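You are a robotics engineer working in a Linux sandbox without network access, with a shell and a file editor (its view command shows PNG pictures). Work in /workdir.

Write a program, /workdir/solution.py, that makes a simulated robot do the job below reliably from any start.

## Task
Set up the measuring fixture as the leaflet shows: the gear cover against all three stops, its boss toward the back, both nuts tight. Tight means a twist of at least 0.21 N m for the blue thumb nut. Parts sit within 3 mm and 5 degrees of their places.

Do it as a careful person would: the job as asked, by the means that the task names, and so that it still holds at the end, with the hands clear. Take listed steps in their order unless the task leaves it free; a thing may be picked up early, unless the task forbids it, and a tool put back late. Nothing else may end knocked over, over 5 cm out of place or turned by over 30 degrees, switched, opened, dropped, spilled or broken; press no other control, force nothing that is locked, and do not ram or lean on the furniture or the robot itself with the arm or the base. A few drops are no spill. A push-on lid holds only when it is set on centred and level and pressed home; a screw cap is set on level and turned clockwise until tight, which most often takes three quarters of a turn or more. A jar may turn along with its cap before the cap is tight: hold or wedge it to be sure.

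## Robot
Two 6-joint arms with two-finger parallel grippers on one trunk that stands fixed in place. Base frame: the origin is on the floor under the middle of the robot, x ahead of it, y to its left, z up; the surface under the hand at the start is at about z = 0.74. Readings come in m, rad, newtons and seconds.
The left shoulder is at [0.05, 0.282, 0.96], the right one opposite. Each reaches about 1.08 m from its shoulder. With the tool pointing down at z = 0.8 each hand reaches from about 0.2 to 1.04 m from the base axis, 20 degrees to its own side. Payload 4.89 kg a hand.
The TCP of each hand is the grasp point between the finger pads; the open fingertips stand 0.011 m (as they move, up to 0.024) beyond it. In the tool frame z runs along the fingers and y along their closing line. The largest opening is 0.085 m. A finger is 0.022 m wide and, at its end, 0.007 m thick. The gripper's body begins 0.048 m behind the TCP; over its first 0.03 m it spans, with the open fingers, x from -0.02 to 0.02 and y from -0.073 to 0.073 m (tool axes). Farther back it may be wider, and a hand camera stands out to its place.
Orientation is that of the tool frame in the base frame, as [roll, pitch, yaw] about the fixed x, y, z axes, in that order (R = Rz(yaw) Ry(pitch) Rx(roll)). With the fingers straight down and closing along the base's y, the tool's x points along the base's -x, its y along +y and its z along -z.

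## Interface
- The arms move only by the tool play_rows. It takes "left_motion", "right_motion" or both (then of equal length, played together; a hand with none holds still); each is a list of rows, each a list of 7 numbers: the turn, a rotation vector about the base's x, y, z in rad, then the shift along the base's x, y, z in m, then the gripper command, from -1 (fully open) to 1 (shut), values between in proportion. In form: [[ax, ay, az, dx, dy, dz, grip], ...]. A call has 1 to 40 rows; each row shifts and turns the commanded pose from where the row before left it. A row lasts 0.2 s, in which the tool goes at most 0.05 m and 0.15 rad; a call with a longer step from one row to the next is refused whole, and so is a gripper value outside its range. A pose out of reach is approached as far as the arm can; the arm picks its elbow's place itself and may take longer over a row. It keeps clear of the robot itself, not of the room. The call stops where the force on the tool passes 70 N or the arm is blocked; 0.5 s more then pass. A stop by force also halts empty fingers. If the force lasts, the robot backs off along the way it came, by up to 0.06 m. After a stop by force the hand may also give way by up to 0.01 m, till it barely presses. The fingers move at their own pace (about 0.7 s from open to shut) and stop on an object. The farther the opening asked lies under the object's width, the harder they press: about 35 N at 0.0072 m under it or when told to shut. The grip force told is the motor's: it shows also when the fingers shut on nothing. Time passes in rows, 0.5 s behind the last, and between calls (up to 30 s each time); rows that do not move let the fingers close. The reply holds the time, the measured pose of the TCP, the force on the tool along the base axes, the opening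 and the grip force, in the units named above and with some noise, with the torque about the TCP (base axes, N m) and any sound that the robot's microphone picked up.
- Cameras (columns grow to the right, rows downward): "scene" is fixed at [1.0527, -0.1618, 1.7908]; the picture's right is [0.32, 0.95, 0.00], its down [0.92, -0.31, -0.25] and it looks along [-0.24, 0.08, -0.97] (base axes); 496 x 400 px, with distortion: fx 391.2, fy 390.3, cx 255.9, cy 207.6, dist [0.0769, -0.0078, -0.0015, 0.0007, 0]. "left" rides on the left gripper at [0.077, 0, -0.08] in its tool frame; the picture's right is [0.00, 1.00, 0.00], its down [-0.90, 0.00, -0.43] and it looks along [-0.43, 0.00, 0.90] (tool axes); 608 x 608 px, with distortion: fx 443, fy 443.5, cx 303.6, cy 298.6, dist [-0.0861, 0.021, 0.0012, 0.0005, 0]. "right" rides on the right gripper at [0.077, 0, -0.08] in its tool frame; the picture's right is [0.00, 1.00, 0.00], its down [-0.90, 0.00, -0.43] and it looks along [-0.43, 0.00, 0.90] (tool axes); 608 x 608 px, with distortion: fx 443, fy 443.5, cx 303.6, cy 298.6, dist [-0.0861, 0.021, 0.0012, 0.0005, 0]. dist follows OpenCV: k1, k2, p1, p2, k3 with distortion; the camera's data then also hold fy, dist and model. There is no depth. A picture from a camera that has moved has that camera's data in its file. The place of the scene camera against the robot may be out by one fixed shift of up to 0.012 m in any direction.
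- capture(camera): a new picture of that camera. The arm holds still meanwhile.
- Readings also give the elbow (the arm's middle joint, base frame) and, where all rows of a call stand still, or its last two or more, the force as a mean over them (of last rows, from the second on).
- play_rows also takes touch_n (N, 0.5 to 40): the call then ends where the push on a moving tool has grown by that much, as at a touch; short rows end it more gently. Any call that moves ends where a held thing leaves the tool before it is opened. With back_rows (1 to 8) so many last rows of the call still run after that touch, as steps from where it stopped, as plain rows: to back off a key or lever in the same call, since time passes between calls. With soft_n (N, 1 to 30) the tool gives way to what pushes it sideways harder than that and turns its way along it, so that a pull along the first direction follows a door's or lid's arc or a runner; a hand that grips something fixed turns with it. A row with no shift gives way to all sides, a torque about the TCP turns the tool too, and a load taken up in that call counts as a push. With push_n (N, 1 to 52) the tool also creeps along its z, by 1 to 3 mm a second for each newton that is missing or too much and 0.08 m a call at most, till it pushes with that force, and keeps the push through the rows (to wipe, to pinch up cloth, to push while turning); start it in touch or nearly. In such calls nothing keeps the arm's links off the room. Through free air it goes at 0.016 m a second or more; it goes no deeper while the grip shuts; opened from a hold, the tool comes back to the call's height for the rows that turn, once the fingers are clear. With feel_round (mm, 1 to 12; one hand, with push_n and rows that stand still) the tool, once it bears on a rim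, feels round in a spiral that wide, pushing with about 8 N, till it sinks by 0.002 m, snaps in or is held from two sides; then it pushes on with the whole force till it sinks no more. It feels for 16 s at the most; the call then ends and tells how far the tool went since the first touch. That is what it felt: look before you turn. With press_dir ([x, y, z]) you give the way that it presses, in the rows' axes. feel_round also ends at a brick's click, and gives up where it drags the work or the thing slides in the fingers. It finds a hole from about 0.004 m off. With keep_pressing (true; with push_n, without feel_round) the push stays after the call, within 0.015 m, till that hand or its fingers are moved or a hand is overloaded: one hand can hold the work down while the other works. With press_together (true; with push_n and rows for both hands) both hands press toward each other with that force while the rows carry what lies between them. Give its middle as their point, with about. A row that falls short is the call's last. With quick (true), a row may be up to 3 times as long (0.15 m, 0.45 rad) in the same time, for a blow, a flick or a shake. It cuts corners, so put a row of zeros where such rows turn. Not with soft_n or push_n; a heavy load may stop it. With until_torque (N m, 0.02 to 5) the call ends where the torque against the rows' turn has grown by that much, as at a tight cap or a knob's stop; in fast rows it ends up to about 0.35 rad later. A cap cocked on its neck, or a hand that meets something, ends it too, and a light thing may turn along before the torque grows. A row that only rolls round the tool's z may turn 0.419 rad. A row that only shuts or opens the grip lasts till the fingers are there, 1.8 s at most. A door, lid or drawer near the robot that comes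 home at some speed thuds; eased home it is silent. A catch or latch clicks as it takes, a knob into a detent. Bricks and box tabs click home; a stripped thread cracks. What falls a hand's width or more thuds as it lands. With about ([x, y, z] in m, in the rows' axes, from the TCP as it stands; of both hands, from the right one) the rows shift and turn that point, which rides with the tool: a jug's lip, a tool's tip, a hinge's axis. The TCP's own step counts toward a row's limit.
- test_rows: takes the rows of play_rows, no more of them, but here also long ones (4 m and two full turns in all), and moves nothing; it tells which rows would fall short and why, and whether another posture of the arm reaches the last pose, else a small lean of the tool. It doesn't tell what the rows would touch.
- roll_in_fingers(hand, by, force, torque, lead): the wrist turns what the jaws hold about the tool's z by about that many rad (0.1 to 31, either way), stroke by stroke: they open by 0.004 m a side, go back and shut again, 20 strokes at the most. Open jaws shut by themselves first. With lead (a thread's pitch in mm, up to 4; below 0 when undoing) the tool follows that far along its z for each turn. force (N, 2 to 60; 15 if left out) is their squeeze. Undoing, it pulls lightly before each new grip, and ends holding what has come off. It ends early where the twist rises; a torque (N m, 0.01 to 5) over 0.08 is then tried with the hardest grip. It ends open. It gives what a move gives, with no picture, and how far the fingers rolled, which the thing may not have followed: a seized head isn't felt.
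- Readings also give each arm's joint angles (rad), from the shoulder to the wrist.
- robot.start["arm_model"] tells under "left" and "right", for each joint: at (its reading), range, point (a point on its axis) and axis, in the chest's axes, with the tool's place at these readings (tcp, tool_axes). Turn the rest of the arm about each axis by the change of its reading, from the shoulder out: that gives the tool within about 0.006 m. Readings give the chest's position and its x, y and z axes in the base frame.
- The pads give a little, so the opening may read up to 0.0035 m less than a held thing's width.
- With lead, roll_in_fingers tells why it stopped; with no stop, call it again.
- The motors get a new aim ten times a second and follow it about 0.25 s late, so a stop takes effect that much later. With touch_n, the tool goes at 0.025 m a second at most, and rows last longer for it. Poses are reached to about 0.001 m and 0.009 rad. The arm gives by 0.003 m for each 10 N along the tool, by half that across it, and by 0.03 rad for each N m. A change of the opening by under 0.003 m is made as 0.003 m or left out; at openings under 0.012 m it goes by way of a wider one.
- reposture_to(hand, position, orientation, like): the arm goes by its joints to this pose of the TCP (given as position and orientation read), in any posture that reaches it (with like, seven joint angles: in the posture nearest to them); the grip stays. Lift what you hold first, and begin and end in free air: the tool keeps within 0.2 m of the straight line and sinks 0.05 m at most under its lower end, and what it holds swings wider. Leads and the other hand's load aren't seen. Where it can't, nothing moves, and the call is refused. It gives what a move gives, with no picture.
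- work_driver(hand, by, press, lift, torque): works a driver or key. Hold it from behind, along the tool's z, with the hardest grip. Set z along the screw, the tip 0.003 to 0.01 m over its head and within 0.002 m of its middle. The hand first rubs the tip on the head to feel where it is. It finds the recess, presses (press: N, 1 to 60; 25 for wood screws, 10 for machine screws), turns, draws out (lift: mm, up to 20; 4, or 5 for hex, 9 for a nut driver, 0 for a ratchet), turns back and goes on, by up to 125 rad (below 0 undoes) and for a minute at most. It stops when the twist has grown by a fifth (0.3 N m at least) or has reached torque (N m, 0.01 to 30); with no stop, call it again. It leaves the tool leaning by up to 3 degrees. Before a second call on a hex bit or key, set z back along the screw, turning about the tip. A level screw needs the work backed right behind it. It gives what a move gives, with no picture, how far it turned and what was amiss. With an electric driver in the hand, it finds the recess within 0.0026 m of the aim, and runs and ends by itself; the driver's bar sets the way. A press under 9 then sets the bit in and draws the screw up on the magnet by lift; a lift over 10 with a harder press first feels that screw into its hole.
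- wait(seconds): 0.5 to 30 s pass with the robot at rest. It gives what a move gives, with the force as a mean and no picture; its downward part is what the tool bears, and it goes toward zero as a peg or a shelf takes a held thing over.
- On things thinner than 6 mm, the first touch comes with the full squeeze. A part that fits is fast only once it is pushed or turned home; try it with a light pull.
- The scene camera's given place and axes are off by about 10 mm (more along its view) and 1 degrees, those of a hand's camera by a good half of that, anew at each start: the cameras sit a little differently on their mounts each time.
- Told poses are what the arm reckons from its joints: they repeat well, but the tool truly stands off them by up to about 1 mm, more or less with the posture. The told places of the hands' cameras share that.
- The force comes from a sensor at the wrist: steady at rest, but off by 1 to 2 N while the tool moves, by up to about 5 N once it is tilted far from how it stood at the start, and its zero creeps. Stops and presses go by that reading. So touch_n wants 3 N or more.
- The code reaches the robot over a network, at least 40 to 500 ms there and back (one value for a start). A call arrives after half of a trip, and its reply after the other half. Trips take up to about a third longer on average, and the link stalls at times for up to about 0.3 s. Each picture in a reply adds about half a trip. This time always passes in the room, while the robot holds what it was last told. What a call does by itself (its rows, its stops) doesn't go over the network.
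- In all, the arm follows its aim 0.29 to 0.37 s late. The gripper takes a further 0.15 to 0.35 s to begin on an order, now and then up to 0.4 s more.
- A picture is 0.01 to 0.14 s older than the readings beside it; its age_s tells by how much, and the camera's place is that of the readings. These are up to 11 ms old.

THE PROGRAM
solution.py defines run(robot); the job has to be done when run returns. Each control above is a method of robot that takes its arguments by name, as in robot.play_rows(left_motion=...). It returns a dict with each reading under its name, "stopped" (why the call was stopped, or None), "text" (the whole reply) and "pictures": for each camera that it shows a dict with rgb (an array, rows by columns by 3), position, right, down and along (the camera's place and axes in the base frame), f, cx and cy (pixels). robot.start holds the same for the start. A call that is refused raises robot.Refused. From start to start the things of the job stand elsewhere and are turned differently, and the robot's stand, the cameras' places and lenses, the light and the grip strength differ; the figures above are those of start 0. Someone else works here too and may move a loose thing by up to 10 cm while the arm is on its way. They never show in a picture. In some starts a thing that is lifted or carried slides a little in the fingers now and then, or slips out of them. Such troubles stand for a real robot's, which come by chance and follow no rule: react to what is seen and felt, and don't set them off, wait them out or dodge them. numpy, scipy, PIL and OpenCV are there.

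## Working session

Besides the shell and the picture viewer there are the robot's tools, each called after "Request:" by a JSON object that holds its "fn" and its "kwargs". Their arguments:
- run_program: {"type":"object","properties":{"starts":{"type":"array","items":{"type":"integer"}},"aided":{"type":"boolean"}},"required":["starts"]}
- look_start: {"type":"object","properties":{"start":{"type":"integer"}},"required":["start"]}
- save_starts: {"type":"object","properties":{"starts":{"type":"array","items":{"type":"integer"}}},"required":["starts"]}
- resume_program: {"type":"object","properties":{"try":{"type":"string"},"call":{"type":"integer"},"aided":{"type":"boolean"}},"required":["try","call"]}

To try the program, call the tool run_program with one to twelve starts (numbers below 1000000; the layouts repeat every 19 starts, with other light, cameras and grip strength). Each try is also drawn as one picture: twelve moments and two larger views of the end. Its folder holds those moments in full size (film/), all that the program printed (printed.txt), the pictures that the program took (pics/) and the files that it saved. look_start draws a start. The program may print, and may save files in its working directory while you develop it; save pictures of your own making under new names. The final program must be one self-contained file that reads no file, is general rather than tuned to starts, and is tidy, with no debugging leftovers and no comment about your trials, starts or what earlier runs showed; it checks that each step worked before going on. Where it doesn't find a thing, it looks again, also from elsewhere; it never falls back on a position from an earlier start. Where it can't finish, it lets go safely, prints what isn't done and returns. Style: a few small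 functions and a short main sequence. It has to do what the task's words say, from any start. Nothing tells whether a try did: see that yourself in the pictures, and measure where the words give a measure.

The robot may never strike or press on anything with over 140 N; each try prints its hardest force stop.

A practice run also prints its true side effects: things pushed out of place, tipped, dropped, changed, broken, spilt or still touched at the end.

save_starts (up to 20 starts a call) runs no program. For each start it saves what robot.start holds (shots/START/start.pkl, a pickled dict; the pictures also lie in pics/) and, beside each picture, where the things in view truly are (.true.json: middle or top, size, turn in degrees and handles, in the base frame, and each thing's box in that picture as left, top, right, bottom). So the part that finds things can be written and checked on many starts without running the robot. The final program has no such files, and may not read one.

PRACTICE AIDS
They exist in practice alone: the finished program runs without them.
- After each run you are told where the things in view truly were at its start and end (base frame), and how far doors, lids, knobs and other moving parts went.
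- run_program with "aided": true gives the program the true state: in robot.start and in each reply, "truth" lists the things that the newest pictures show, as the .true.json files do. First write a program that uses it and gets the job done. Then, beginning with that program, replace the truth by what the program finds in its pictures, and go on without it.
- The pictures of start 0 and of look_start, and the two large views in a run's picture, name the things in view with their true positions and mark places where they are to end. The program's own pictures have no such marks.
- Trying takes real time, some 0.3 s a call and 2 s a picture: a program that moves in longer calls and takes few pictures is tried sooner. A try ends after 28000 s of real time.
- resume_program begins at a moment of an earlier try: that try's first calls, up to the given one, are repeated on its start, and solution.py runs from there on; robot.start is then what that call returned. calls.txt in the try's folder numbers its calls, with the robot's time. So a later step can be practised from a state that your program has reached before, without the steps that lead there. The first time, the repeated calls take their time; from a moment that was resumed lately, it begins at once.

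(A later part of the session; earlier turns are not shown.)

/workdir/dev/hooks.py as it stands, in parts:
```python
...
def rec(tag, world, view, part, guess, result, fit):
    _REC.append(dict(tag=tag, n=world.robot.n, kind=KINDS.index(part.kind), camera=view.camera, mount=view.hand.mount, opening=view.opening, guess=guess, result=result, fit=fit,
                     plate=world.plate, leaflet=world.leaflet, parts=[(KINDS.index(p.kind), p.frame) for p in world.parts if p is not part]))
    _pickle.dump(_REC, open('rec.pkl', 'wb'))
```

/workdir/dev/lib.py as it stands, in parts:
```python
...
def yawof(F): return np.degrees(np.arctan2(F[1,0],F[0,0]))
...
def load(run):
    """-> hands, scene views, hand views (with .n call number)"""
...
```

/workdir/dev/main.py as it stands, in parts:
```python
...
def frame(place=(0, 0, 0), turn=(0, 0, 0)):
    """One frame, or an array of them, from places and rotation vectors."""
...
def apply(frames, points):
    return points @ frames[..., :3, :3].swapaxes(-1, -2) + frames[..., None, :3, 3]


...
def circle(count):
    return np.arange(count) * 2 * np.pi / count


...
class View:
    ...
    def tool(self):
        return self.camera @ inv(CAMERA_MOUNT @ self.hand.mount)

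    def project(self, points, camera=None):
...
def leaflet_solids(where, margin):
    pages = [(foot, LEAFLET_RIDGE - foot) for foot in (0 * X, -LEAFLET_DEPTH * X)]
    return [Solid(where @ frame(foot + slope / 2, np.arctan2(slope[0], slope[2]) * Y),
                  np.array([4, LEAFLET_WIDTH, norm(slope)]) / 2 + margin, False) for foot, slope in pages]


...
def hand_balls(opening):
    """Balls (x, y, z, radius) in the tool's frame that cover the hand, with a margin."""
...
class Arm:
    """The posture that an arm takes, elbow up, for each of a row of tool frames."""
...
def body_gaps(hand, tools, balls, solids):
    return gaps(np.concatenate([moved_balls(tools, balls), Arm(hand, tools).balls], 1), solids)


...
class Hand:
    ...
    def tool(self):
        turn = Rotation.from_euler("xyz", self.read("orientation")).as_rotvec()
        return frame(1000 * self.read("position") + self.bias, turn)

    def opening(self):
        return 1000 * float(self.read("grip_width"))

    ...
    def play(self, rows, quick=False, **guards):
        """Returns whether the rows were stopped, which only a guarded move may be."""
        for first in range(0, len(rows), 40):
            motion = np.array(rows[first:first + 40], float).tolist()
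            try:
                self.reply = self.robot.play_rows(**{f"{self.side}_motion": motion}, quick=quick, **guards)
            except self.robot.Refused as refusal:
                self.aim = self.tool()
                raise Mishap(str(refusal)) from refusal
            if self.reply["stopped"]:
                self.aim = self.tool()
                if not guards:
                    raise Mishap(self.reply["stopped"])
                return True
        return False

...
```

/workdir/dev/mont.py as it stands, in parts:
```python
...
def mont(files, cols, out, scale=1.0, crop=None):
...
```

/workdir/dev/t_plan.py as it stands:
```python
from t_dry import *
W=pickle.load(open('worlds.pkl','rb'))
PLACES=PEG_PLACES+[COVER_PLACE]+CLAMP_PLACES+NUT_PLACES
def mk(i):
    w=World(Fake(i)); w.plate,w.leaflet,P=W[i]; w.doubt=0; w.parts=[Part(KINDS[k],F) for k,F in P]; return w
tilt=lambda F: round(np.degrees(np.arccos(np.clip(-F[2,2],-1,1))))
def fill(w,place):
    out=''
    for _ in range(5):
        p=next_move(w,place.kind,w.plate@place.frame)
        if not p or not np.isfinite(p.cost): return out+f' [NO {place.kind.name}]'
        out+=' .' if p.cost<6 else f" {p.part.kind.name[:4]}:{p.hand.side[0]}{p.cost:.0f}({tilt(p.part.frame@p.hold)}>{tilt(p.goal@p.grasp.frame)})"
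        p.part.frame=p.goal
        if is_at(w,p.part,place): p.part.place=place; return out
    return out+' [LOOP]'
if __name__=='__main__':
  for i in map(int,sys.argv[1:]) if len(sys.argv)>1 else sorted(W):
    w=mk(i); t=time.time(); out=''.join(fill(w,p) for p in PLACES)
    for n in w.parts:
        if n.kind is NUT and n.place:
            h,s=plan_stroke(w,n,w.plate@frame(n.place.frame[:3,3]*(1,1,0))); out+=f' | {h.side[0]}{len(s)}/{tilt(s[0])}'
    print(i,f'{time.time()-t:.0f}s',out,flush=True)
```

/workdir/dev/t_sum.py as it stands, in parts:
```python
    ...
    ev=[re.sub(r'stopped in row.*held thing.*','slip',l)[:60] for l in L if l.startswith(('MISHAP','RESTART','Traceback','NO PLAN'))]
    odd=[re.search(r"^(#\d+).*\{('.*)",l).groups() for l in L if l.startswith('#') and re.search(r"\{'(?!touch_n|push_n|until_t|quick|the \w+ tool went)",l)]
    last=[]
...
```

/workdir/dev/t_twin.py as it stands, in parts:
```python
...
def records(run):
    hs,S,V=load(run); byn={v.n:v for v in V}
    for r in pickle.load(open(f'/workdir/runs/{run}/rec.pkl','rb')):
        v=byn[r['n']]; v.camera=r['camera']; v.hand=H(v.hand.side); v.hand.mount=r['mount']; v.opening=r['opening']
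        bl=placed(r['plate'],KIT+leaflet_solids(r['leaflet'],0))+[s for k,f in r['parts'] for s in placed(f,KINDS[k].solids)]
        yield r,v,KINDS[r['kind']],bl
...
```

```bash
cd /workdir/dev && python3 t_sum.py 016 | cut -c1-150 | uniq -c | cut -c5-; grep -v "^#" ../runs/016_start45/trace.txt | cut -c1-150 | sed -n '12,75p'
```

```text
  1 38 gaps [-1.14 -0.9  -0.42] push 3 felt 2 tw ['0.39/10/g44', '0.42/6/g44'] tilt 
  1       MISHAP a rest peg is not where it was
  1       RESTART a rest peg is not where it was
  1 39 gaps [-0.96 -0.23 -0.01] push 3 felt 1 tw ['0.32/15/g28', '0.31/21/g28'] tilt 
  2       MISHAP the fingers did not get hold of a stop peg
  1       MISHAP slip
  1       MISHAP the fingers did not get hold of a strap clamp
  1       MISHAP a strap clamp is not where it was
  1       MISHAP no strap clamp can be taken up
  1       MISHAP slip
  1 40 gaps [-1.35 -0.65 -0.45] push 3 felt 4 tw ['0.41/10/g42', '0.37/7/g42'] tilt 
  1       MISHAP a gear cover is not where it was
  1 45 gaps  push 0 felt 1 tw [] tilt 
  1       MISHAP slip
  1       MISHAP a stop peg is not where it was
  1       MISHAP slip
  1       MISHAP stopped in row 2 (right hand): the force on the tool 
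  5       RESTART no gear cover could be brought to the rests
  1       ('#139', "'stops so far': '1, the hardest at 85 N'}")
  1       ('#140', "'stops so far': '1, the hardest at 85 N'}")
  1       ('#141', "'stops so far': '1, the hardest at 85 N'}")
  1       ('#142', "'stops so far': '1, the hardest at 85 N'}")
  1       ('#143', "'stops so far': '1, the hardest at 85 N'}")
  1       ('#144', "'stops so far': '1, the hardest at 85 N'}")
  1       ('#145', "'stops so far': '1, the hardest at 85 N'}")
  1       ('#147', "'stops so far': '1, the hardest at 85 N'}")
  1       ('#149', "'stops so far': '1, the hardest at 85 N'}")
  1       ('#150', "'stops so far': '1, the hardest at 85 N'}")
  1       ('#152', "'stops so far': '1, the hardest at 85 N'}")
  1       ('#153', "'stops so far': '1, the hardest at 85 N'}")
  1       ('#154', "'stops so far': '1, the hardest at 85 N'}")
  1       ('#156', "'stops so far': '1, the hardest at 85 N'}")
  1       ('#157', "'stops so far': '1, the hardest at 85 N'}")
  1       ('#158', "'stops so far': '1, the hardest at 85 N'}")
  1       ('#160', "'stops so far': '1, the hardest at 85 N'}")
  1       ('#161', "'stops so far': '1, the hardest at 85 N'}")
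  1       ('#162', "'stops so far': '1, the hardest at 85 N'}")
  1       ('#164', "'stops so far': '1, the hardest at 85 N'}")
  1       ('#166', "'stops so far': '1, the hardest at 85 N'}")
  1       ('#168', "'stops so far': '1, the hardest at 85 N'}")
  1       ('#170', "'stops so far': '1, the hardest at 85 N'}")
  1       ('#172', "'stops so far': '1, the hardest at 85 N'}")
  1       ('#174', "'stops so far': '1, the hardest at 85 N'}")
  1       ('#176', "'stops so far': '1, the hardest at 85 N'}")
  1       ('#178', "'stops so far': '1, the hardest at 85 N'}")
  1       ('#180', "'stops so far': '1, the hardest at 85 N'}")
  1       ('#182', "'stops so far': '1, the hardest at 85 N'}")
  1       ('#184', "'stops so far': '1, the hardest at 85 N'}")
  1       ('#186', "'stops so far': '1, the hardest at 85 N'}")
  1       ('#188', "'stops so far': '1, the hardest at 85 N'}")
  1       ('#190', "'stops so far': '1, the hardest at 85 N'}")
  1       ('#192', "'stops so far': '1, the hardest at 85 N'}")
  1       ('#194', "'stops so far': '1, the hardest at 85 N'}")
  1       ('#196', "'stops so far': '1, the hardest at 85 N'}")
  1       ('#198', "'stops so far': '1, the hardest at 85 N'}")
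  1       ('#200', "'stops so far': '1, the hardest at 85 N'}")
  1       ('#202', "'stops so far': '1, the hardest at 85 N'}")
  1       ('#204', "'stops so far': '1, the hardest at 85 N'}")
  1       ('#206', "'stops so far': '1, the hardest at 85 N'}")
  1       ('#207', "'stops so far': '1, the hardest at 85 N'}")
  1       ('#208', "'stops so far': '1, the hardest at 85 N'}")
  1       ('#210', "'stops so far': '1, the hardest at 85 N'}")
  1       ('#212', "'stops so far': '1, the hardest at 85 N'}")
  1       ('#214', "'stops so far': '1, the hardest at 85 N'}")
  1       ('#216', "'stops so far': '1, the hardest at 85 N'}")
  1       ('#218', "'stops so far': '1, the hardest at 85 N'}")
  1       ('#220', "'stops so far': '1, the hardest at 85 N'}")
  1       ('#222', "'stops so far': '1, the hardest at 85 N'}")
  1       ('#224', "'stops so far': '1, the hardest at 85 N'}")
  1       ('#226', "'stops so far': '1, the hardest at 85 N'}")
  1       ('#228', "'stops so far': '1, the hardest at 85 N'}")
  1       ('#230', "'stops so far': '1, the hardest at 85 N'}")
  1       ('#232', "'stops so far': '1, the hardest at 85 N'}")
  1       ('#234', "'stops so far': '1, the hardest at 85 N'}")
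  1       ('#236', "'stops so far': '1, the hardest at 85 N'}")
  1       ('#237', "'stops so far': '1, the hardest at 85 N'}")
  1       ('#239', "'stops so far': '1, the hardest at 85 N'}")
  1       ('#241', "'stops so far': '1, the hardest at 85 N'}")
  1       ('#243', "'stops so far': '1, the hardest at 85 N'}")
  1       ('#245', "'stops so far': '1, the hardest at 85 N'}")
  1       ('#247', "'stops so far': '1, the hardest at 85 N'}")
  1       ('#249', "'stops so far': '1, the hardest at 85 N'}")
  1       ('#251', "'stops so far': '1, the hardest at 85 N'}")
  1       ('#253', "'stops so far': '1, the hardest at 85 N'}")
  1       ('#255', "'stops so far': '1, the hardest at 85 N'}")
  1       ('#257', "'stops so far': '1, the hardest at 85 N'}")
  1       ('#259', "'stops so far': '1, the hardest at 85 N'}")
  1       ('#261', "'stops so far': '1, the hardest at 85 N'}")
  1       ('#263', "'stops so far': '1, the hardest at 85 N'}")
  1       ('#265', "'stops so far': '1, the hardest at 85 N'}")
  1       ('#267', "'stops so far': '1, the hardest at 85 N'}")
  1       ('#269', "'stops so far': '1, the hardest at 85 N'}")
  1       ('#271', "'stops so far': '1, the hardest at 85 N'}")
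  1       ('#273', "'stops so far': '1, the hardest at 85 N'}")
  1       ('#275', "'stops so far': '1, the hardest at 85 N'}")
  1       ('#277', "'stops so far': '1, the hardest at 85 N'}")
  1       ('#278', "'stops so far': '1, the hardest at 85 N'}")
  1       ('#280', "'stops so far': '1, the hardest at 85 N'}")
  1       ('#282', "'stops so far': '1, the hardest at 85 N'}")
  1       ('#284', "'stops so far': '1, the hardest at 85 N'}")
  1       ('#286', "'stops so far': '1, the hardest at 85 N'}")
  1       ('#288', "'stops so far': '1, the hardest at 85 N'}")
  1       ('#290', "'stops so far': '1, the hardest at 85 N'}")
  1       ('#292', "'stops so far': '1, the hardest at 85 N'}")
  1       ('#294', "'stops so far': '1, the hardest at 85 N'}")
  1       ('#296', "'stops so far': '1, the hardest at 85 N'}")
  1       ('#298', "'stops so far': '1, the hardest at 85 N'}")
  1       ('#300', "'stops so far': '1, the hardest at 85 N'}")
  1       ('#302', "'stops so far': '1, the hardest at 85 N'}")
  1       ('#303', "'stops so far': '1, the hardest at 85 N'}")
  1       ('#305', "'stops so far': '1, the hardest at 85 N'}")
  1       ('#307', "'stops so far': '1, the hardest at 85 N'}")
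  1       ('#309', "'stops so far': '1, the hardest at 85 N'}")
  1       ('#311', "'stops so far': '1, the hardest at 85 N'}")
  1       ('#313', "'stops so far': '1, the hardest at 85 N'}")
  1       ('#315', "'stops so far': '1, the hardest at 85 N'}")
  1       ('#317', "'stops so far': '1, the hardest at 85 N'}")
  1       ('#319', "'stops so far': '1, the hardest at 85 N'}")
  1       ('#321', "'stops so far': '1, the hardest at 85 N'}")
  1       ('#323', "'stops so far': '1, the hardest at 85 N'}")
  1       ('#325', "'stops so far': '1, the hardest at 85 N'}")
  1       ('#327', "'stops so far': '1, the hardest at 85 N'}")
  1       ('#329', "'stops so far': '1, the hardest at 85 N'}")
  1       ('#331', "'stops so far': '1, the hardest at 85 N'}")
  1       ('#333', "'stops so far': '1, the hardest at 85 N'}")
  1       ('#335', "'stops so far': '1, the hardest at 85 N'}")
  1       ('#337', "'stops so far': '1, the hardest at 85 N'}")
  1       ('#339', "'stops so far': '1, the hardest at 85 N'}")
  1       ('#341', "'stops so far': '1, the hardest at 85 N'}")
  1       ('#343', "'stops so far': '1, the hardest at 85 N'}")
  1       ('#345', "'stops so far': '1, the hardest at 85 N'}")
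  1       ('#347', "'stops so far': '1, the hardest at 85 N'}")
  1       ('#349', "'stops so far': '1, the hardest at 85 N'}")
  1       ('#351', "'stops so far': '1, the hardest at 85 N'}")
  1       ('#353', "'stops so far': '1, the hardest at 85 N'}")
  1       ('#355', "'stops so far': '1, the hardest at 85 N'}")
  1       ('#357', "'stops so far': '1, the hardest at 85 N'}")
  1       ('#359', "'stops so far': '1, the hardest at 85 N'}")
  1       ('#361', "'stops so far': '1, the hardest at 85 N'}")
  1       ('#363', "'stops so far': '1, the hardest at 85 N'}")
  1       ('#365', "'stops so far': '1, the hardest at 85 N'}")
  1       ('#367', "'stops so far': '1, the hardest at 85 N'}")
  1       ('#368', "'stops so far': '1, the hardest at 85 N'}")
  1       ('#370', "'stops so far': '1, the hardest at 85 N'}")
  1       ('#372', "'stops so far': '1, the hardest at 85 N'}")
  1       ('#374', "'stops so far': '1, the hardest at 85 N'}")
  1       ('#376', "'stops so far': '1, the hardest at 85 N'}")
  1       ('#378', "'stops so far': '1, the hardest at 85 N'}")
  1       ('#380', "'stops so far': '1, the hardest at 85 N'}")
  1       ('#382', "'stops so far': '1, the hardest at 85 N'}")
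  1       ('#384', "'stops so far': '1, the hardest at 85 N'}")
  1       ('#386', "'stops so far': '1, the hardest at 85 N'}")
  1       ('#388', "'stops so far': '1, the hardest at 85 N'}")
  1       ('#390', "'stops so far': '1, the hardest at 85 N'}")
  1       ('#392', "'stops so far': '1, the hardest at 85 N'}")
  1       ('#394', "'stops so far': '1, the hardest at 85 N'}")
  1       ('#396', "'stops so far': '1, the hardest at 85 N'}")
  1       ('#397', "'stops so far': '1, the hardest at 85 N'}")
  1       ('#399', "'stops so far': '1, the hardest at 85 N'}")
  1       ('#401', "'stops so far': '1, the hardest at 85 N'}")
  1       ('#403', "'stops so far': '1, the hardest at 85 N'}")
  1       ('#405', "'stops so far': '1, the hardest at 85 N'}")
  1       ('#407', "'stops so far': '1, the hardest at 85 N'}")
  1       ('#409', "'stops so far': '1, the hardest at 85 N'}")
  1       ('#411', "'stops so far': '1, the hardest at 85 N'}")
  1       ('#413', "'stops so far': '1, the hardest at 85 N'}")
  1       ('#415', "'stops so far': '1, the hardest at 85 N'}")
  1       ('#417', "'stops so far': '1, the hardest at 85 N'}")
  1       ('#419', "'stops so far': '1, the hardest at 85 N'}")
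  1       ('#421', "'stops so far': '1, the hardest at 85 N'}")
  1       ('#423', "'stops so far': '1, the hardest at 85 N'}")
  1       ('#425', "'stops so far': '1, the hardest at 85 N'}")
  1       ('#427', "'stops so far': '1, the hardest at 85 N'}")
  1       ('#429', "'stops so far': '1, the hardest at 85 N'}")
  1       ('#431', "'stops so far': '1, the hardest at 85 N'}")
  1       ('#433', "'stops so far': '1, the hardest at 85 N'}")
  1       ('#435', "'stops so far': '1, the hardest at 85 N'}")
  1       ('#437', "'stops so far': '1, the hardest at 85 N'}")
  1       ('#438', "'stops so far': '1, the hardest at 85 N'}")
  1       ('#440', "'stops so far': '1, the hardest at 85 N'}")
  1       ('#442', "'stops so far': '1, the hardest at 85 N'}")
  1       ('#444', "'stops so far': '1, the hardest at 85 N'}")
  1       ('#446', "'stops so far': '1, the hardest at 85 N'}")
  1       ('#448', "'stops so far': '1, the hardest at 85 N'}")
  1       ('#450', "'stops so far': '1, the hardest at 85 N'}")
  1       ('#452', "'stops so far': '1, the hardest at 85 N'}")
  1       ('#454', "'stops so far': '1, the hardest at 85 N'}")
  1       ('#456', "'stops so far': '1, the hardest at 85 N'}")
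  1       ('#458', "'stops so far': '1, the hardest at 85 N'}")
  1       ('#460', "'stops so far': '1, the hardest at 85 N'}")
  1       ('#462', "'stops so far': '1, the hardest at 85 N'}")
  1       ('#463', "'stops so far': '1, the hardest at 85 N'}")
  1       ('#465', "'stops so far': '1, the hardest at 85 N'}")
  1       ('#467', "'stops so far': '1, the hardest at 85 N'}")
  1       ('#469', "'stops so far': '1, the hardest at 85 N'}")
  1       ('#471', "'stops so far': '1, the hardest at 85 N'}")
  1       ('#473', "'stops so far': '1, the hardest at 85 N'}")
  1       ('#475', "'stops so far': '1, the hardest at 85 N'}")
  1       ('#477', "'stops so far': '1, the hardest at 85 N'}")
  1       ('#479', "'stops so far': '1, the hardest at 85 N'}")
  1       ('#481', "'stops so far': '1, the hardest at 85 N'}")
  1       ('#483', "'stops so far': '1, the hardest at 85 N'}")
  1       ('#485', "'stops so far': '1, the hardest at 85 N'}")
  1       ('#487', "'stops so far': '1, the hardest at 85 N'}")
  1       ('#489', "'stops so far': '1, the hardest at 85 N'}")
  1       ('#491', "'stops so far': '1, the hardest at 85 N'}")
  1       ('#493', "'stops so far': '1, the hardest at 85 N'}")
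  1       ('#495', "'stops so far': '1, the hardest at 85 N'}")
  1       ('#497', "'stops so far': '1, the hardest at 85 N'}")
  1       ('#499', "'stops so far': '1, the hardest at 85 N'}")
  1       ('#501', "'stops so far': '1, the hardest at 85 N'}")
  1       ('#503', "'stops so far': '1, the hardest at 85 N'}")
  1       ('#505', "'stops so far': '1, the hardest at 85 N'}")
  1       ('#507', "'stops so far': '1, the hardest at 85 N'}")
  1       ('#509', "'stops so far': '1, the hardest at 85 N'}")
  1       ('#511', "'stops so far': '1, the hardest at 85 N'}")
  1       ('#513', "'stops so far': '1, the hardest at 85 N'}")
  1       ('#515', "'stops so far': '1, the hardest at 85 N'}")
  1       ('#517', "'stops so far': '1, the hardest at 85 N'}")
  1       ('#519', "'stops so far': '1, the hardest at 85 N'}")
  1       ('#521', "'stops so far': '1, the hardest at 85 N'}")
  1       ('#523', "'stops so far': '1, the hardest at 85 N'}")
  1       ('#525', "'stops so far': '1, the hardest at 85 N'}")
  1       ('#527', "'stops so far': '1, the hardest at 85 N'}")
  1       ('#528', "'stops so far': '1, the hardest at 85 N'}")
  1       ('#530', "'stops so far': '1, the hardest at 85 N'}")
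  1       ('#532', "'stops so far': '1, the hardest at 85 N'}")
  1       ('#534', "'stops so far': '1, the hardest at 85 N'}")
  1       ('#536', "'stops so far': '1, the hardest at 85 N'}")
  1       ('#538', "'stops so far': '1, the hardest at 85 N'}")
  1       ('#540', "'stops so far': '1, the hardest at 85 N'}")
  1       ('#542', "'stops so far': '1, the hardest at 85 N'}")
  1       ('#544', "'stops so far': '1, the hardest at 85 N'}")
  1       ('#546', "'stops so far': '1, the hardest at 85 N'}")
  1       ('#548', "'stops so far': '1, the hardest at 85 N'}")
  1       ('#550', "'stops so far': '1, the hardest at 85 N'}")
  1       ('#552', "'stops so far': '1, the hardest at 85 N'}")
  1       ('#554', "'stops so far': '1, the hardest at 85 N'}")
< truncated lines 240-283 >
  1       ('#641', "'stops so far': '1, the hardest at 85 N'}")
  1       ('#643', "'stops so far': '1, the hardest at 85 N'}")
  1       ('#645', "'stops so far': '1, the hardest at 85 N'}")
  1       ('#647', "'stops so far': '1, the hardest at 85 N'}")
  1       ('#649', "'stops so far': '1, the hardest at 85 N'}")
  1       ('#651', "'stops so far': '1, the hardest at 85 N'}")
  1       ('#653', "'stops so far': '1, the hardest at 85 N'}")
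  1       ('#655', "'stops so far': '1, the hardest at 85 N'}")
  1       ('#657', "'stops so far': '1, the hardest at 85 N'}")
  1       ('#659', "'stops so far': '1, the hardest at 85 N'}")
  1       ('#661', "'stops so far': '1, the hardest at 85 N'}")
  1       ('#663', "'stops so far': '1, the hardest at 85 N'}")
  1       ('#665', "'stops so far': '1, the hardest at 85 N'}")
  1       ('#667', "'stops so far': '1, the hardest at 85 N'}")
  1       ('#669', "'stops so far': '1, the hardest at 85 N'}")
  1       ('#671', "'stops so far': '1, the hardest at 85 N'}")
  1       ('#673', "'stops so far': '1, the hardest at 85 N'}")
  1       ('#675', "'stops so far': '1, the hardest at 85 N'}")
  1       ('#677', "'stops so far': '1, the hardest at 85 N'}")
  1       ('#679', "'stops so far': '1, the hardest at 85 N'}")
  1       ('#681', "'stops so far': '1, the hardest at 85 N'}")
  1       ('#683', "'stops so far': '1, the hardest at 85 N'}")
  1       ('#685', "'stops so far': '1, the hardest at 85 N'}")
  1       ('#687', "'stops so far': '1, the hardest at 85 N'}")
  1       ('#688', "'stops so far': '1, the hardest at 85 N'}")
  1       ('#690', "'stops so far': '1, the hardest at 85 N'}")
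  1       ('#692', "'stops so far': '1, the hardest at 85 N'}")
  1       ('#694', "'stops so far': '1, the hardest at 85 N'}")
  1       ('#696', "'stops so far': '1, the hardest at 85 N'}")
  1       ('#698', "'stops so far': '1, the hardest at 85 N'}")
  1       ('#700', "'stops so far': '1, the hardest at 85 N'}")
  1       ('#702', "'stops so far': '1, the hardest at 85 N'}")
  1       ('#704', "'stops so far': '1, the hardest at 85 N'}")
  1       ('#706', "'stops so far': '1, the hardest at 85 N'}")
  1       ('#708', "'stops so far': '1, the hardest at 85 N'}")
  1       ('#710', "'stops so far': '1, the hardest at 85 N'}")
  1       ('#712', "'stops so far': '1, the hardest at 85 N'}")
  1       ('#714', "'stops so far': '1, the hardest at 85 N'}")
  1       ('#716', "'stops so far': '1, the hardest at 85 N'}")
  1       ('#717', "'stops so far': '1, the hardest at 85 N'}")
  1       ('#719', "'stops so far': '1, the hardest at 85 N'}")
  1       ('#721', "'stops so far': '1, the hardest at 85 N'}")
  1       ('#723', "'stops so far': '1, the hardest at 85 N'}")
  1       ('#725', "'stops so far': '1, the hardest at 85 N'}")
  1       ('#727', "'stops so far': '1, the hardest at 85 N'}")
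  1       ('#729', "'stops so far': '1, the hardest at 85 N'}")
  1       ('#731', "'stops so far': '1, the hardest at 85 N'}")
  1       ('#733', "'stops so far': '1, the hardest at 85 N'}")
  1       ('#735', "'stops so far': '1, the hardest at 85 N'}")
  1       ('#737', "'stops so far': '1, the hardest at 85 N'}")
  1       ('#739', "'stops so far': '1, the hardest at 85 N'}")
  1       ('#741', "'stops so far': '1, the hardest at 85 N'}")
  1       ('#743', "'stops so far': '1, the hardest at 85 N'}")
  1       ('#745', "'stops so far': '1, the hardest at 85 N'}")
  1       ('#747', "'stops so far': '1, the hardest at 85 N'}")
  1       ('#749', "'stops so far': '1, the hardest at 85 N'}")
  1       ('#751', "'stops so far': '1, the hardest at 85 N'}")
  1       ('#753', "'stops so far': '1, the hardest at 85 N'}")
  1       ('#755', "'stops so far': '1, the hardest at 85 N'}")
  1       ('#757', "'stops so far': '1, the hardest at 85 N'}")
  1       ('#758', "'stops so far': '1, the hardest at 85 N'}")
  1       ('#760', "'stops so far': '1, the hardest at 85 N'}")
  1       ('#762', "'stops so far': '1, the hardest at 85 N'}")
  1       ('#764', "'stops so far': '1, the hardest at 85 N'}")
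  1       ('#766', "'stops so far': '1, the hardest at 85 N'}")
  1       ('#768', "'stops so far': '1, the hardest at 85 N'}")
  1       ('#770', "'stops so far': '1, the hardest at 85 N'}")
  1       ('#772', "'stops so far': '1, the hardest at 85 N'}")
  1       ('#774', "'stops so far': '1, the hardest at 85 N'}")
  1       ('#776', "'stops so far': '1, the hardest at 85 N'}")
  1       ('#778', "'stops so far': '1, the hardest at 85 N'}")
  1       ('#780', "'stops so far': '1, the hardest at 85 N'}")
  1       ('#782', "'stops so far': '1, the hardest at 85 N'}")
  1       ('#783', "'stops so far': '1, the hardest at 85 N'}")
  1       ('#785', "'stops so far': '1, the hardest at 85 N'}")
  1       ('#787', "'stops so far': '1, the hardest at 85 N'}")
  1       ('#789', "'stops so far': '1, the hardest at 85 N'}")
  1       ('#791', "'stops so far': '1, the hardest at 85 N'}")
  1       ('#793', "'stops so far': '1, the hardest at 85 N'}")
  1       ('#795', "'stops so far': '1, the hardest at 85 N'}")
  1       ('#797', "'stops so far': '1, the hardest at 85 N'}")
  1       ('#799', "'stops so far': '1, the hardest at 85 N'}")
  1       ('#801', "'stops so far': '1, the hardest at 85 N'}")
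  1       ('#803', "'stops so far': '1, the hardest at 85 N'}")
  1       ('#805', "'stops so far': '1, the hardest at 85 N'}")
  1       ('#807', "'stops so far': '1, the hardest at 85 N'}")
  1       ('#809', "'stops so far': '1, the hardest at 85 N'}")
  1       ('#811', "'stops so far': '1, the hardest at 85 N'}")
  1       ('#813', "'stops so far': '1, the hardest at 85 N'}")
  1       ('#815', "'stops so far': '1, the hardest at 85 N'}")
  1       ('#817', "'stops so far': '1, the hardest at 85 N'}")
  1       ('#819', "'stops so far': '1, the hardest at 85 N'}")
  1       ('#821', "'stops so far': '1, the hardest at 85 N'}")
  1       ('#823', "'stops so far': '1, the hardest at 85 N'}")
  1       ('#825', "'stops so far': '1, the hardest at 85 N'}")
  1       ('#827', "'stops so far': '1, the hardest at 85 N'}")
  1       ('#829', "'stops so far': '1, the hardest at 85 N'}")
  1       ('#831', "'stops so far': '1, the hardest at 85 N'}")
  1       ('#833', "'stops so far': '1, the hardest at 85 N'}")
  1       ('#835', "'stops so far': '1, the hardest at 85 N'}")
  1       ('#837', "'stops so far': '1, the hardest at 85 N'}")
  1       ('#839', "'stops so far': '1, the hardest at 85 N'}")
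  1       ('#841', "'stops so far': '1, the hardest at 85 N'}")
  1       ('#843', "'stops so far': '1, the hardest at 85 N'}")
  1       ('#845', "'stops so far': '1, the hardest at 85 N'}")
  1       ('#847', "'stops so far': '1, the hardest at 85 N'}")
  1       ('#848', "'stops so far': '1, the hardest at 85 N'}")
  1       ('#850', "'stops so far': '1, the hardest at 85 N'}")
  1       ('#852', "'stops so far': '1, the hardest at 85 N'}")
  1       ('#854', "'stops so far': '1, the hardest at 85 N'}")
  1       ('#856', "'stops so far': '1, the hardest at 85 N'}")
  1       ('#858', "'stops so far': '1, the hardest at 85 N'}")
  1       ('#860', "'stops so far': '1, the hardest at 85 N'}")
  1       ('#862', "'stops so far': '1, the hardest at 85 N'}")
  1       ('#864', "'stops so far': '1, the hardest at 85 N'}")
  1       ('#866', "'stops so far': '1, the hardest at 85 N'}")
  1       ('#868', "'stops so far': '1, the hardest at 85 N'}")
  1       ('#870', "'stops so far': '1, the hardest at 85 N'}")
  1       ('#872', "'stops so far': '1, the hardest at 85 N'}")
  1       ('#874', "'stops so far': '1, the hardest at 85 N'}")
  1       ('#876', "'stops so far': '1, the hardest at 85 N'}")
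  1       ('#877', "'stops so far': '1, the hardest at 85 N'}")
  1       ('#879', "'stops so far': '1, the hardest at 85 N'}")
  1       ('#881', "'stops so far': '1, the hardest at 85 N'}")
  1       ('#883', "'stops so far': '1, the hardest at 85 N'}")
  1       ('#885', "'stops so far': '1, the hardest at 85 N'}")
  1       ('#887', "'stops so far': '1, the hardest at 85 N'}")
  1       ('#889', "'stops so far': '1, the hardest at 85 N'}")
  1       ('#891', "'stops so far': '1, the hardest at 85 N'}")
  1       ('#893', "'stops so far': '1, the hardest at 85 N'}")
  1       ('#895', "'stops so far': '1, the hardest at 85 N'}")
  1       ('#897', "'stops so far': '1, the hardest at 85 N'}")
  1       ('#899', "'stops so far': '1, the hardest at 85 N'}")
  1       ('#901', "'stops so far': '1, the hardest at 85 N'}")
  1       ('#903', "'stops so far': '1, the hardest at 85 N'}")
  1       ('#905', "'stops so far': '1, the hardest at 85 N'}")
  1       ('#907', "'stops so far': '1, the hardest at 85 N'}")
  1       ('#909', "'stops so far': '1, the hardest at 85 N'}")
  1       ('#911', "'stops so far': '1, the hardest at 85 N'}")
  1       ('#913', "'stops so far': '1, the hardest at 85 N'}")
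  1       ('#915', "'stops so far': '1, the hardest at 85 N'}")
  1       ('#917', "'stops so far': '1, the hardest at 85 N'}")
  1       ('#918', "'stops so far': '1, the hardest at 85 N'}")
  1       ('#920', "'stops so far': '1, the hardest at 85 N'}")
  1       ('#922', "'stops so far': '1, the hardest at 85 N'}")
  1       ('#924', "'stops so far': '1, the hardest at 85 N'}")
  1       ('#926', "'stops so far': '1, the hardest at 85 N'}")
  1       ('#928', "'stops so far': '1, the hardest at 85 N'}")
  1       ('#930', "'stops so far': '1, the hardest at 85 N'}")
  1       ('#932', "'stops so far': '1, the hardest at 85 N'}")
  1       ('#934', "'stops so far': '1, the hardest at 85 N'}")
  1       ('#936', "'stops so far': '1, the hardest at 85 N'}")
  1       ('#938', "'stops so far': '1, the hardest at 85 N'}")
  1       ('#940', "'stops so far': '1, the hardest at 85 N'}")
  1       ('#942', "'stops so far': '1, the hardest at 85 N'}")
  1 46 gaps [-1.07 -0.56 -0.21] push 3 felt 5 tw ['0.36/8/g37', '0.35/8/g37'] tilt 
  1       MISHAP the fingers did not get hold of a strap clamp
  7       MISHAP the strap clamp can't be put down as it is held
  1       MISHAP the fingers did not get hold of a strap clamp
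  1       MISHAP the strap clamp can't be put down as it is held
  1 47 gaps [-0.99 -1.02 -0.32] push 3 felt 1 tw ['0.30/21/g25', '0.27/29/g25'] tilt 
  1       MISHAP a thumb nut is not where it was
  1       MISHAP slip
  1 50 gaps [-0.93 -0.61 -0.31] push 3 felt 1 tw ['0.35/17/g30', '0.32/16/g30'] tilt 
  1       MISHAP a strap clamp is not where it was
  1 52 gaps [-0.96  0.08 -0.34] push 3 felt 1 tw ['0.37/8/g32', '0.38/3/g32'] tilt 
  1 55 gaps [-0.87 -0.34 -0.24] push 3 felt 2 tw ['0.36/6/g38', '0.36/6/g38'] tilt 
  4       MISHAP slip
  1 58 gaps [-1.   -0.25  0.17] push 3 felt 0 tw ['0.30/21/g23', '0.34/11/g23'] tilt 
  3       MISHAP slip
  2       MISHAP the strap clamp can't be put down as it is held
  1 69 gaps [-1.12 -1.05 -0.34] push 3 felt 6 tw ['0.39/4/g43', '0.38/7/g43'] tilt 
  1       MISHAP the rest peg does not go into its place
  1       MISHAP a rest peg is not where it was
  1 74 gaps [-0.75  0.05  0.  ] push 3 felt 4 tw ['0.31/18/g27', '0.28/26/g26'] tilt 
  1       MISHAP a stop peg is not where it was
PLAN rest peg right 3.0 16 30 [-0. -0. -1.] [ 15. -30.   0.]
check rest peg 0.84 1 [-0.08  0.18 -0.08] [ 0.02 -0.1  -0.07]
held rest peg [0.19 0.22 0.09] [ 0.01 -0.04 -0.  ]
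lowered -0.0
check rest peg 0.84 1 [-0.16  0.19 -0.01] [-0.   -0.06 -0.26]
PLAN rest peg right 3.1 16 30 [ 0. -0. -1.] [15. 30.  0.]
check rest peg 0.93 1 [ 0.23 -0.01 -0.06] [-0.03 -0.   -0.09]
held rest peg [0.55 0.27 0.14] [-0.01 -0.05 -0.  ]
lowered 9.8
felt [-0.83  0.11  0.01]
held rest peg [-0. -0.  0.] [-0.  0.  0.]
after feeling 0.3 [-0.17  0.03  0.3 ] [-0.02  0.    1.  ]
check rest peg 0.79 1 [-0.15 -0.18 -0.03] [-0.   -0.07  0.17]
PLAN rest peg right 3.5 16 30 [ 0.34  0.   -0.94] [-15.   0.   0.]
check rest peg 0.97 1 [-0.1   0.02  0.06] [-0.    0.03 -0.01]
held rest peg [-0.28  0.12  0.04] [ 0.    0.01 -0.  ]
lowered -0.0
check rest peg 0.97 1 [0.07 0.03 0.03] [-0.01  0.02  0.02]
PLAN stop peg right 2.9 16 30 [ 0. -0. -1.] [-15.01 -60.     0.  ]
check stop peg 0.98 1 [ 0.2   0.2  -0.02] [-0.01  0.07  0.47]
held stop peg [ 0.7  -0.03  0.15] [ 0.07 -0.11  0.  ]
lowered 0.4
check stop peg 0.98 1 [ 0.25  0.14 -0.02] [-0.05  0.02 -0.36]
PLAN stop peg right 25.3 16 30 [-0.42  0.03 -0.91] [-130.61  -20.59   -8.  ]
check stop peg 0.99 1 [ 0.6   0.12 -0.16] [-0.   -0.09  0.05]
held stop peg [0.76 0.08 0.36] [ 0.   -0.24 -0.01]
lowered -0.0
check stop peg 0.99 1 [ 0.33  0.08 -0.15] [ 0.05 -0.05  0.26]
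PLAN stop peg left 8.6 16 30 [-0.5  -0.5  -0.71] [-45.   -29.99   0.  ]
check stop peg 0.99 1 [-1.72 -0.2  -0.1 ] [-0.06  0.07  0.03]
held stop peg [0.07 0.21 0.07] [ 0.   -0.04 -0.01]
lowered 0.4
check stop peg 0.9 1 [ 0.16  0.17 -0.03] [-0.    0.02  0.27]
PLAN stop peg right 26.4 16 30 [-0.5   0.02 -0.87] [-110.02 -104.98   -8.  ]
check stop peg 0.99 1 [ 0.77  0.24 -0.06] [ 0.   -0.01 -0.17]
MISHAP stopped in row 1 (right hand): the held thing left the tool; the commanded pose is now the measured one
PLAN stop peg right 27.1 16 24 [-0.26  0.01 -0.97] [-110.02 -104.98   -8.  ]
check stop peg 0.0 1 [0. 0. 0.] [0. 0. 0.]
MISHAP a stop peg is not where it was
found stop peg [-238.13 -159.43  -15.55] [-1.   -0.02  0.  ] 0.93 3 0.5
PLAN stop peg right 30.4 42 56 [-0.01  0.5  -0.87] [-130.61  -20.59   -8.  ]
check stop peg 0.73 1 [ 0.03  0.31 -0.05] [-0.    0.   -0.36]
MISHAP stopped in row 4 (right hand): the held thing left the tool; the commanded pose is now the measured one
found stop peg [-200.28 -157.13  -15.66] [ 0.33 -0.94 -0.  ] 0.94 2 0.3
PLAN stop peg right 12.2 16 30 [-0.27  0.77 -0.57] [-45.    30.01   0.  ]
check stop peg 0.87 1 [ 0.37  0.08 -0.09] [-0.02 -0.01  0.05]
held stop peg [ 0. -0.  0.] [0. 0. 0.]
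MISHAP stopped in row 2 (right hand): the force on the tool passed its limit at 85 N (the readings are from after the stop); the commanded pose is now
found stop peg [-197.22 -166.63  -15.51] [ 0.33 -0.94 -0.  ] 0.94 2 0.5
PLAN stop peg right 9.0 16 30 [-0.23  0.67 -0.71] [-45.    30.01   0.  ]
check stop peg 0.99 1 [ 0.08  0.11 -0.1 ] [0.07 0.02 0.13]
held stop peg [ 1.2  -0.05  0.18] [ 0.    0.02 -0.01]
lowered 0.1
check stop peg 0.99 1 [ 0.19 -0.26 -0.  ] [-0.05  0.1  -0.23]
found thumb nut [ 69.91 190.23  -7.2 ] [0. 0. 1.] 0.86 2 0.3
check stop peg 0.97 2 [-0.01 -0.02 -0.02] [0.01 0.07 0.63]
check stop peg 0.98 2 [-0.01  0.    0.03] [ 0.17 -0.1   0.03]
check stop peg 0.99 2 [-0.08  0.08  0.05] [-0.03 -0.06 -0.21]
check rest peg 0.92 2 [ 0.04 -0.02 -0.1 ] [0.12 0.11 0.19]
check rest peg 0.93 2 [-0.   -0.06  0.05] [ 0.25  0.05 -0.24]
check rest peg 0.96 2 [ 0.    0.01 -0.09] [-0.03  0.04 -0.1 ]
RESTART no gear cover could be brought to the rests
check stop peg 0.98 2 [ 0.02 -0.04 -0.01] [-0.07 -0.07 -0.06]
check stop peg 0.98 2 [-0.01  0.01  0.01] [ 0.05 -0.   -0.08]
```

View /workdir/runs/016_start45/film.png

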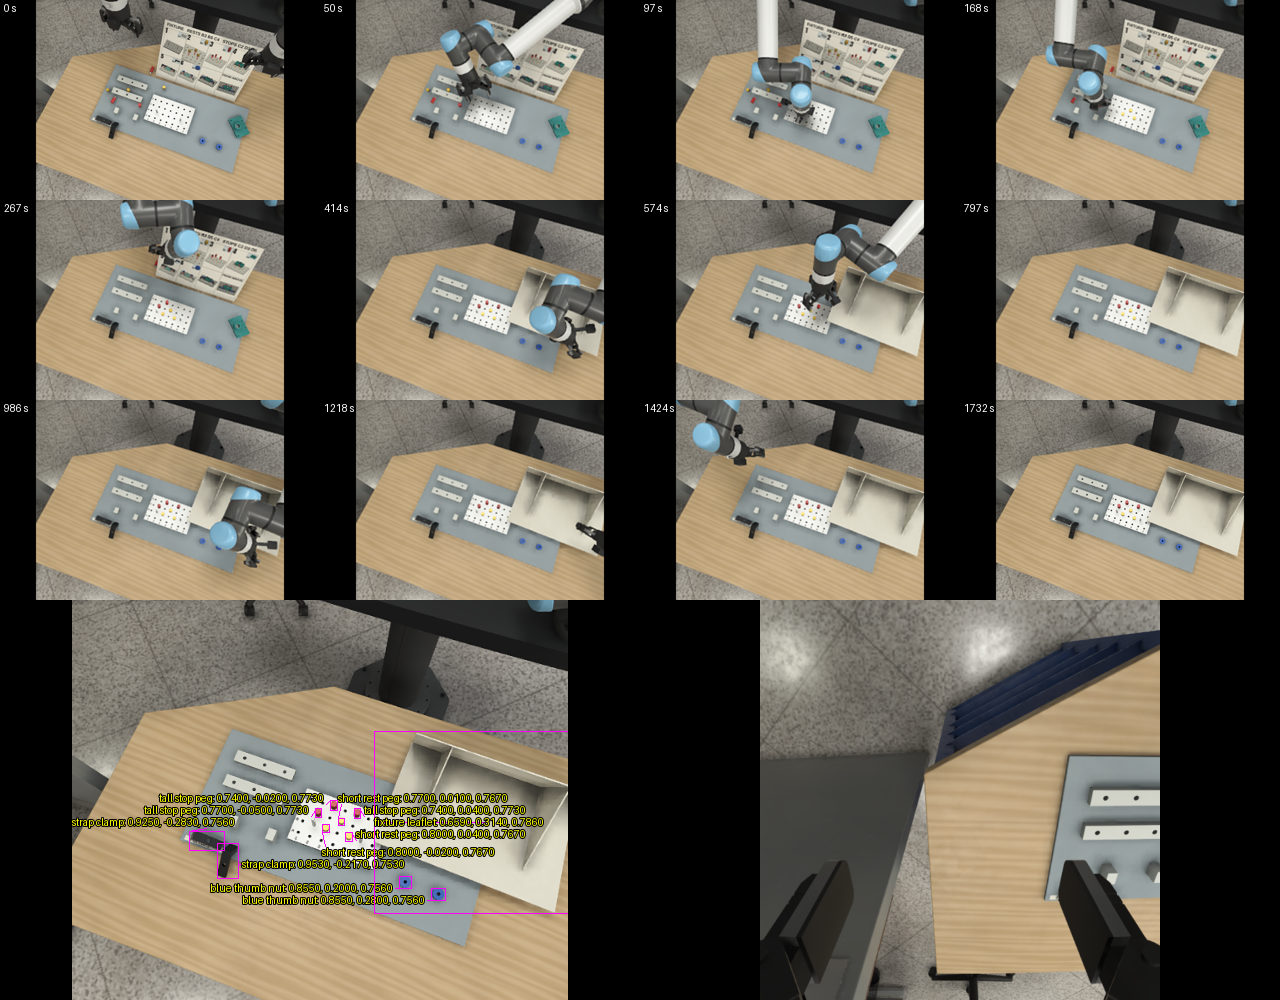

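```bash
cd /workdir/dev && sed -i "s/(?!touch_n|/(?!stops so far|touch_n|/" t_sum.py && awk '/^#118 /{f=1} /^#143 /{f=0} f' ../runs/016_start45/trace.txt | sed 's/ F \(\[[^]]*\]\) \[[^]]*\]/ F\1/' | cut -c1-170; cat > t_roll.py <<'EOF'
from t_plan import *
log=pickle.load(open(f'/workdir/runs/{sys.argv[1]}/log.pkl','rb')); w=mk(7)
for n,name,kw,rep in log:
    if int(sys.argv[2])<=n<=int(sys.argv[3]) and name!='capture':
        h=w.hands['left_motion' in kw]; h.reply=rep; T=h.tool(); a=Arm(h,T[None])
        print(n,h.side[0],np.array(rep[h.side+'_joint angles']),'model roll',a.roll.round(2),'spare',a.spare.round(),'z',T[:3,2])
EOF
python3 t_roll.py 016_start45 122 141
```

```text
#118 capture right
#119 t=273.9 r 12  p [ 653.5 -324.3  949.6] F[-1.1, 1.8, 1.4] w 85.2  
#120 capture right
found stop peg [-238.13 -159.43  -15.55] [-1.   -0.02  0.  ] 0.93 3 0.5
PLAN stop peg right 30.4 42 56 [-0.01  0.5  -0.87] [-130.61  -20.59   -8.  ]
#121 t=279.6 r 1  p [ 653.4 -324.2  949.5] F[-0.9, 2.0, 1.4] w 56.4  
#122 t=284.9 r 21  p [ 552.6 -158.5  811.4] F[0.0, 2.2, 0.9] w 56.4  
#123 capture right
check stop peg 0.73 1 [ 0.03  0.31 -0.05] [-0.    0.   -0.36]
#124 t=288.5 r 10 {'touch_n': 6} p [ 552.5 -157.8  767.7] F[-0.8, 2.3, 0.9] w 56.4  
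#125 t=291.0 r 1  p [ 552.4 -157.8  767.7] F[-0.6, 2.0, 1.4] w 42.0  
#126 t=292.9 r 30  p [ 552.2 -158.4  907.9] F[-0.6, 1.8, 0.7] w 30.8 stopped in row 4 (right hand): the held thing left the tool; the commanded pose is now the measured o
MISHAP stopped in row 4 (right hand): the held thing left the tool; the commanded pose is now the measured one
#127 t=297.6 r 18  p [548.1 -77.3 951.4] F[0.1, -0.3, 1.5] w 0.0  
#128 t=299.6 r 1  p [548.1 -77.5 951.4] F[0.3, 0.0, 1.9] w 85.2  
#129 capture right
#130 t=304.4 r 16  p [ 578.6 -218.1  954.9] F[-0.4, 1.6, 1.0] w 85.2  
#131 capture right
found stop peg [-200.28 -157.13  -15.66] [ 0.33 -0.94 -0.  ] 0.94 2 0.3
PLAN stop peg right 12.2 16 30 [-0.27  0.77 -0.57] [-45.    30.01   0.  ]
#132 t=307.4 r 1  p [ 578.6 -218.1  954.9] F[-0.3, 1.6, 1.3] w 30.4  
#133 t=311.3 r 14  p [ 591.3 -169.8  810.2] F[-1.9, 3.0, 0.7] w 30.4  
#134 capture right
check stop peg 0.87 1 [ 0.37  0.08 -0.09] [-0.02 -0.01  0.05]
#135 t=315.1 r 11 {'touch_n': 6} p [ 592.5 -169.3  765.3] F[-1.6, 3.0, 0.6] w 30.4  
#136 t=316.8 r 1  p [ 592.4 -169.4  765.5] F[-1.1, 2.9, 0.9] w 15.6  
#137 t=322.0 r 19  p [732.8  54.6 855.2] F[-4.2, -10.5, 43.7] w 16.4  
#138 capture right
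held stop peg [ 0. -0.  0.] [0. 0. 0.]
#139 t=324.1 r 2  p [733.6  56.2 854.5] F[-1.9, -1.4, 5.1] w 16.0 stopped in row 2 (right hand): the force on the tool passed its limit at 85 N (the readings are from aft
#140 t=328.6 r 17  p [ 592.2 -170.2  807.6] F[-1.8, 2.1, 0.8] w 16.0  {'stops so far': '1, the hardest at 85 N'}
#141 t=330.3 r 12 {'touch_n': 5} p [ 592.4 -170.2  790.4] F[-1.1, 2.5, 0.6] w 0.0 stopped in row 5 (right hand): the held thing left the tool; the commanded pose is now t
#142 t=332.2 r 1  p [ 592.4 -170.2  790.2] F[-1.3, 2.5, 0.7] w 24.0  {'stops so far': '1, the hardest at 85 N'}
122 r [ 0.01  0.43  0.    2.12  2.54  1.04 -1.58] model roll [-1.58] spare [405.] z [-0.01  0.5  -0.87]
124 r [ 0.01  0.53  0.    2.13  2.66  1.04 -1.57] model roll [-1.58] spare [408.] z [-0.01  0.5  -0.87]
125 r [ 0.01  0.53  0.    2.13  2.66  1.04 -1.57] model roll [-1.58] spare [408.] z [-0.01  0.5  -0.87]
126 r [ 0.01  0.24  0.    2.05  2.28  1.05 -1.58] model roll [-1.58] spare [379.] z [-0.01  0.5  -0.87]
127 r [ 0.53  0.59  0.    1.27  1.38  1.93 -0.01] model roll [-0.01] spare [149.] z [-0.2  -0.52 -0.83]
128 r [ 0.53  0.59  0.    1.28  1.38  1.93 -0.01] model roll [-0.01] spare [149.] z [-0.2  -0.52 -0.83]
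130 r [ 0.    0.38  0.    1.58  1.54  1.29 -0.07] model roll [-0.07] spare [229.] z [-0.39  0.28 -0.88]
132 r [ 0.    0.38  0.    1.58  1.54  1.29 -0.07] model roll [-0.07] spare [229.] z [-0.39  0.28 -0.88]
133 r [-0.12  0.63  0.    1.82  1.89  0.74  0.85] model roll [0.85] spare [304.] z [-0.27  0.77 -0.57]
135 r [-0.12  0.72  0.    1.82  1.97  0.74  0.86] model roll [0.86] spare [303.] z [-0.28  0.77 -0.57]
136 r [-0.12  0.72  0.    1.82  1.98  0.74  0.87] model roll [0.87] spare [305.] z [-0.27  0.77 -0.57]
137 r [0.62 1.03 0.   0.86 1.83 2.19 1.7 ] model roll [1.7] spare [65.] z [ 0.3  -0.5  -0.81]
139 r [0.62 1.03 0.   0.84 1.81 2.18 1.7 ] model roll [1.7] spare [61.] z [ 0.29 -0.5  -0.82]
140 r [-0.12  0.64  0.    1.82  1.88  0.74  0.85] model roll [0.85] spare [303.] z [-0.27  0.78 -0.56]
141 r [-0.12  0.67  0.    1.82  1.92  0.74  0.85] model roll [0.85] spare [304.] z [-0.27  0.78 -0.56]
```

```bash
cd /workdir/dev && cat > t_lf2.py <<'EOF'
from t_plan import *
run='016_start45'; R=pickle.load(open(f'/workdir/runs/{run}/rec.pkl','rb')); r=R[0]; L=r['plate']@r['leaflet']
print('model leaflet foot',L[:3,3],yawof(L),'true foot (611.5,80)')
log=pickle.load(open(f'/workdir/runs/{run}/log.pkl','rb')); w=mk(7); prev={}
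S=leaflet_solids(frame((611.5,80,740)),0)
for n,name,kw,rep in log:
    if name!='play_rows': continue
    h=w.hands['left_motion' in kw]
    if 100<=n<=139:
        T=h.tool(); path=[T]
        for row in kw[h.side+'_motion']:
            for k in range(3):
                N=frame(turn=np.array(row[:3])/3)@T; N[:3,3]=T[:3,3]+1000*np.array(row[3:6])/3; T=N; path.append(T)
        g=body_gaps(h,np.array(path),hand_balls(h.opening()),S)
        if g.min()<9: print(n,h.side[0],'gap',g.min().round(1),'at',np.unravel_index(g.argmin(),g.shape),'of',len(path),'end',g[-1].min().round(1),g[-1].argmin())
    h.reply=rep
hs,Sv,V=load(run); tiles=[]
for v in V:
    if v.n in (123,129,131,134,138,144):
        im=v.rgb[...,::-1].astype(np.uint8).copy()
        c=apply(frame((611.5,80,740)),np.array([(0,-210,0),(0,210,0),(-152,210,263),(-152,-210,263),(0,-210,0),(-193,-210,0),(-152,-210,263)],float))
        pts=np.vstack([np.linspace(a,b,60) for a,b in zip(c,c[1:])]); ok=apply(inv(v.camera),pts)[:,2]>20
        for q in v.project(pts[ok]): cv2.circle(im,tuple(q.round().astype(int)),2,(0,0,255),-1)
        cv2.putText(im,str(v.n),(5,30),0,1,(0,255,0),2); tiles.append(im)
mont(tiles,3,'a.png',0.6)
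EOF
python3 t_lf2.py
```

```text
model leaflet foot [607.52  80.55 739.55] 0.2778592145427813 true foot (611.5,80)
100 l gap 3.2 at (np.int64(0), np.int64(56)) of 4 end 3.2 56
101 l gap 3.3 at (np.int64(0), np.int64(56)) of 13 end 10.0 0
107 r gap -0.4 at (np.int64(33), np.int64(12)) of 34 end -0.4 12
108 r gap 0.8 at (np.int64(0), np.int64(12)) of 4 end 0.8 12
110 r gap 3.4 at (np.int64(0), np.int64(12)) of 16 end 10.0 0
122 r gap 7.8 at (np.int64(60), np.int64(21)) of 64 end 7.8 21
124 r gap 7.1 at (np.int64(6), np.int64(21)) of 31 end 10.0 0
126 r gap 5.8 at (np.int64(4), np.int64(21)) of 91 end 10.0 0
127 r gap 8.3 at (np.int64(16), np.int64(12)) of 55 end 10.0 0
130 r gap 4.5 at (np.int64(0), np.int64(8)) of 49 end 10.0 0
135 r gap 7.6 at (np.int64(33), np.int64(8)) of 34 end 7.6 8
136 r gap 7.7 at (np.int64(0), np.int64(8)) of 4 end 7.7 8
```

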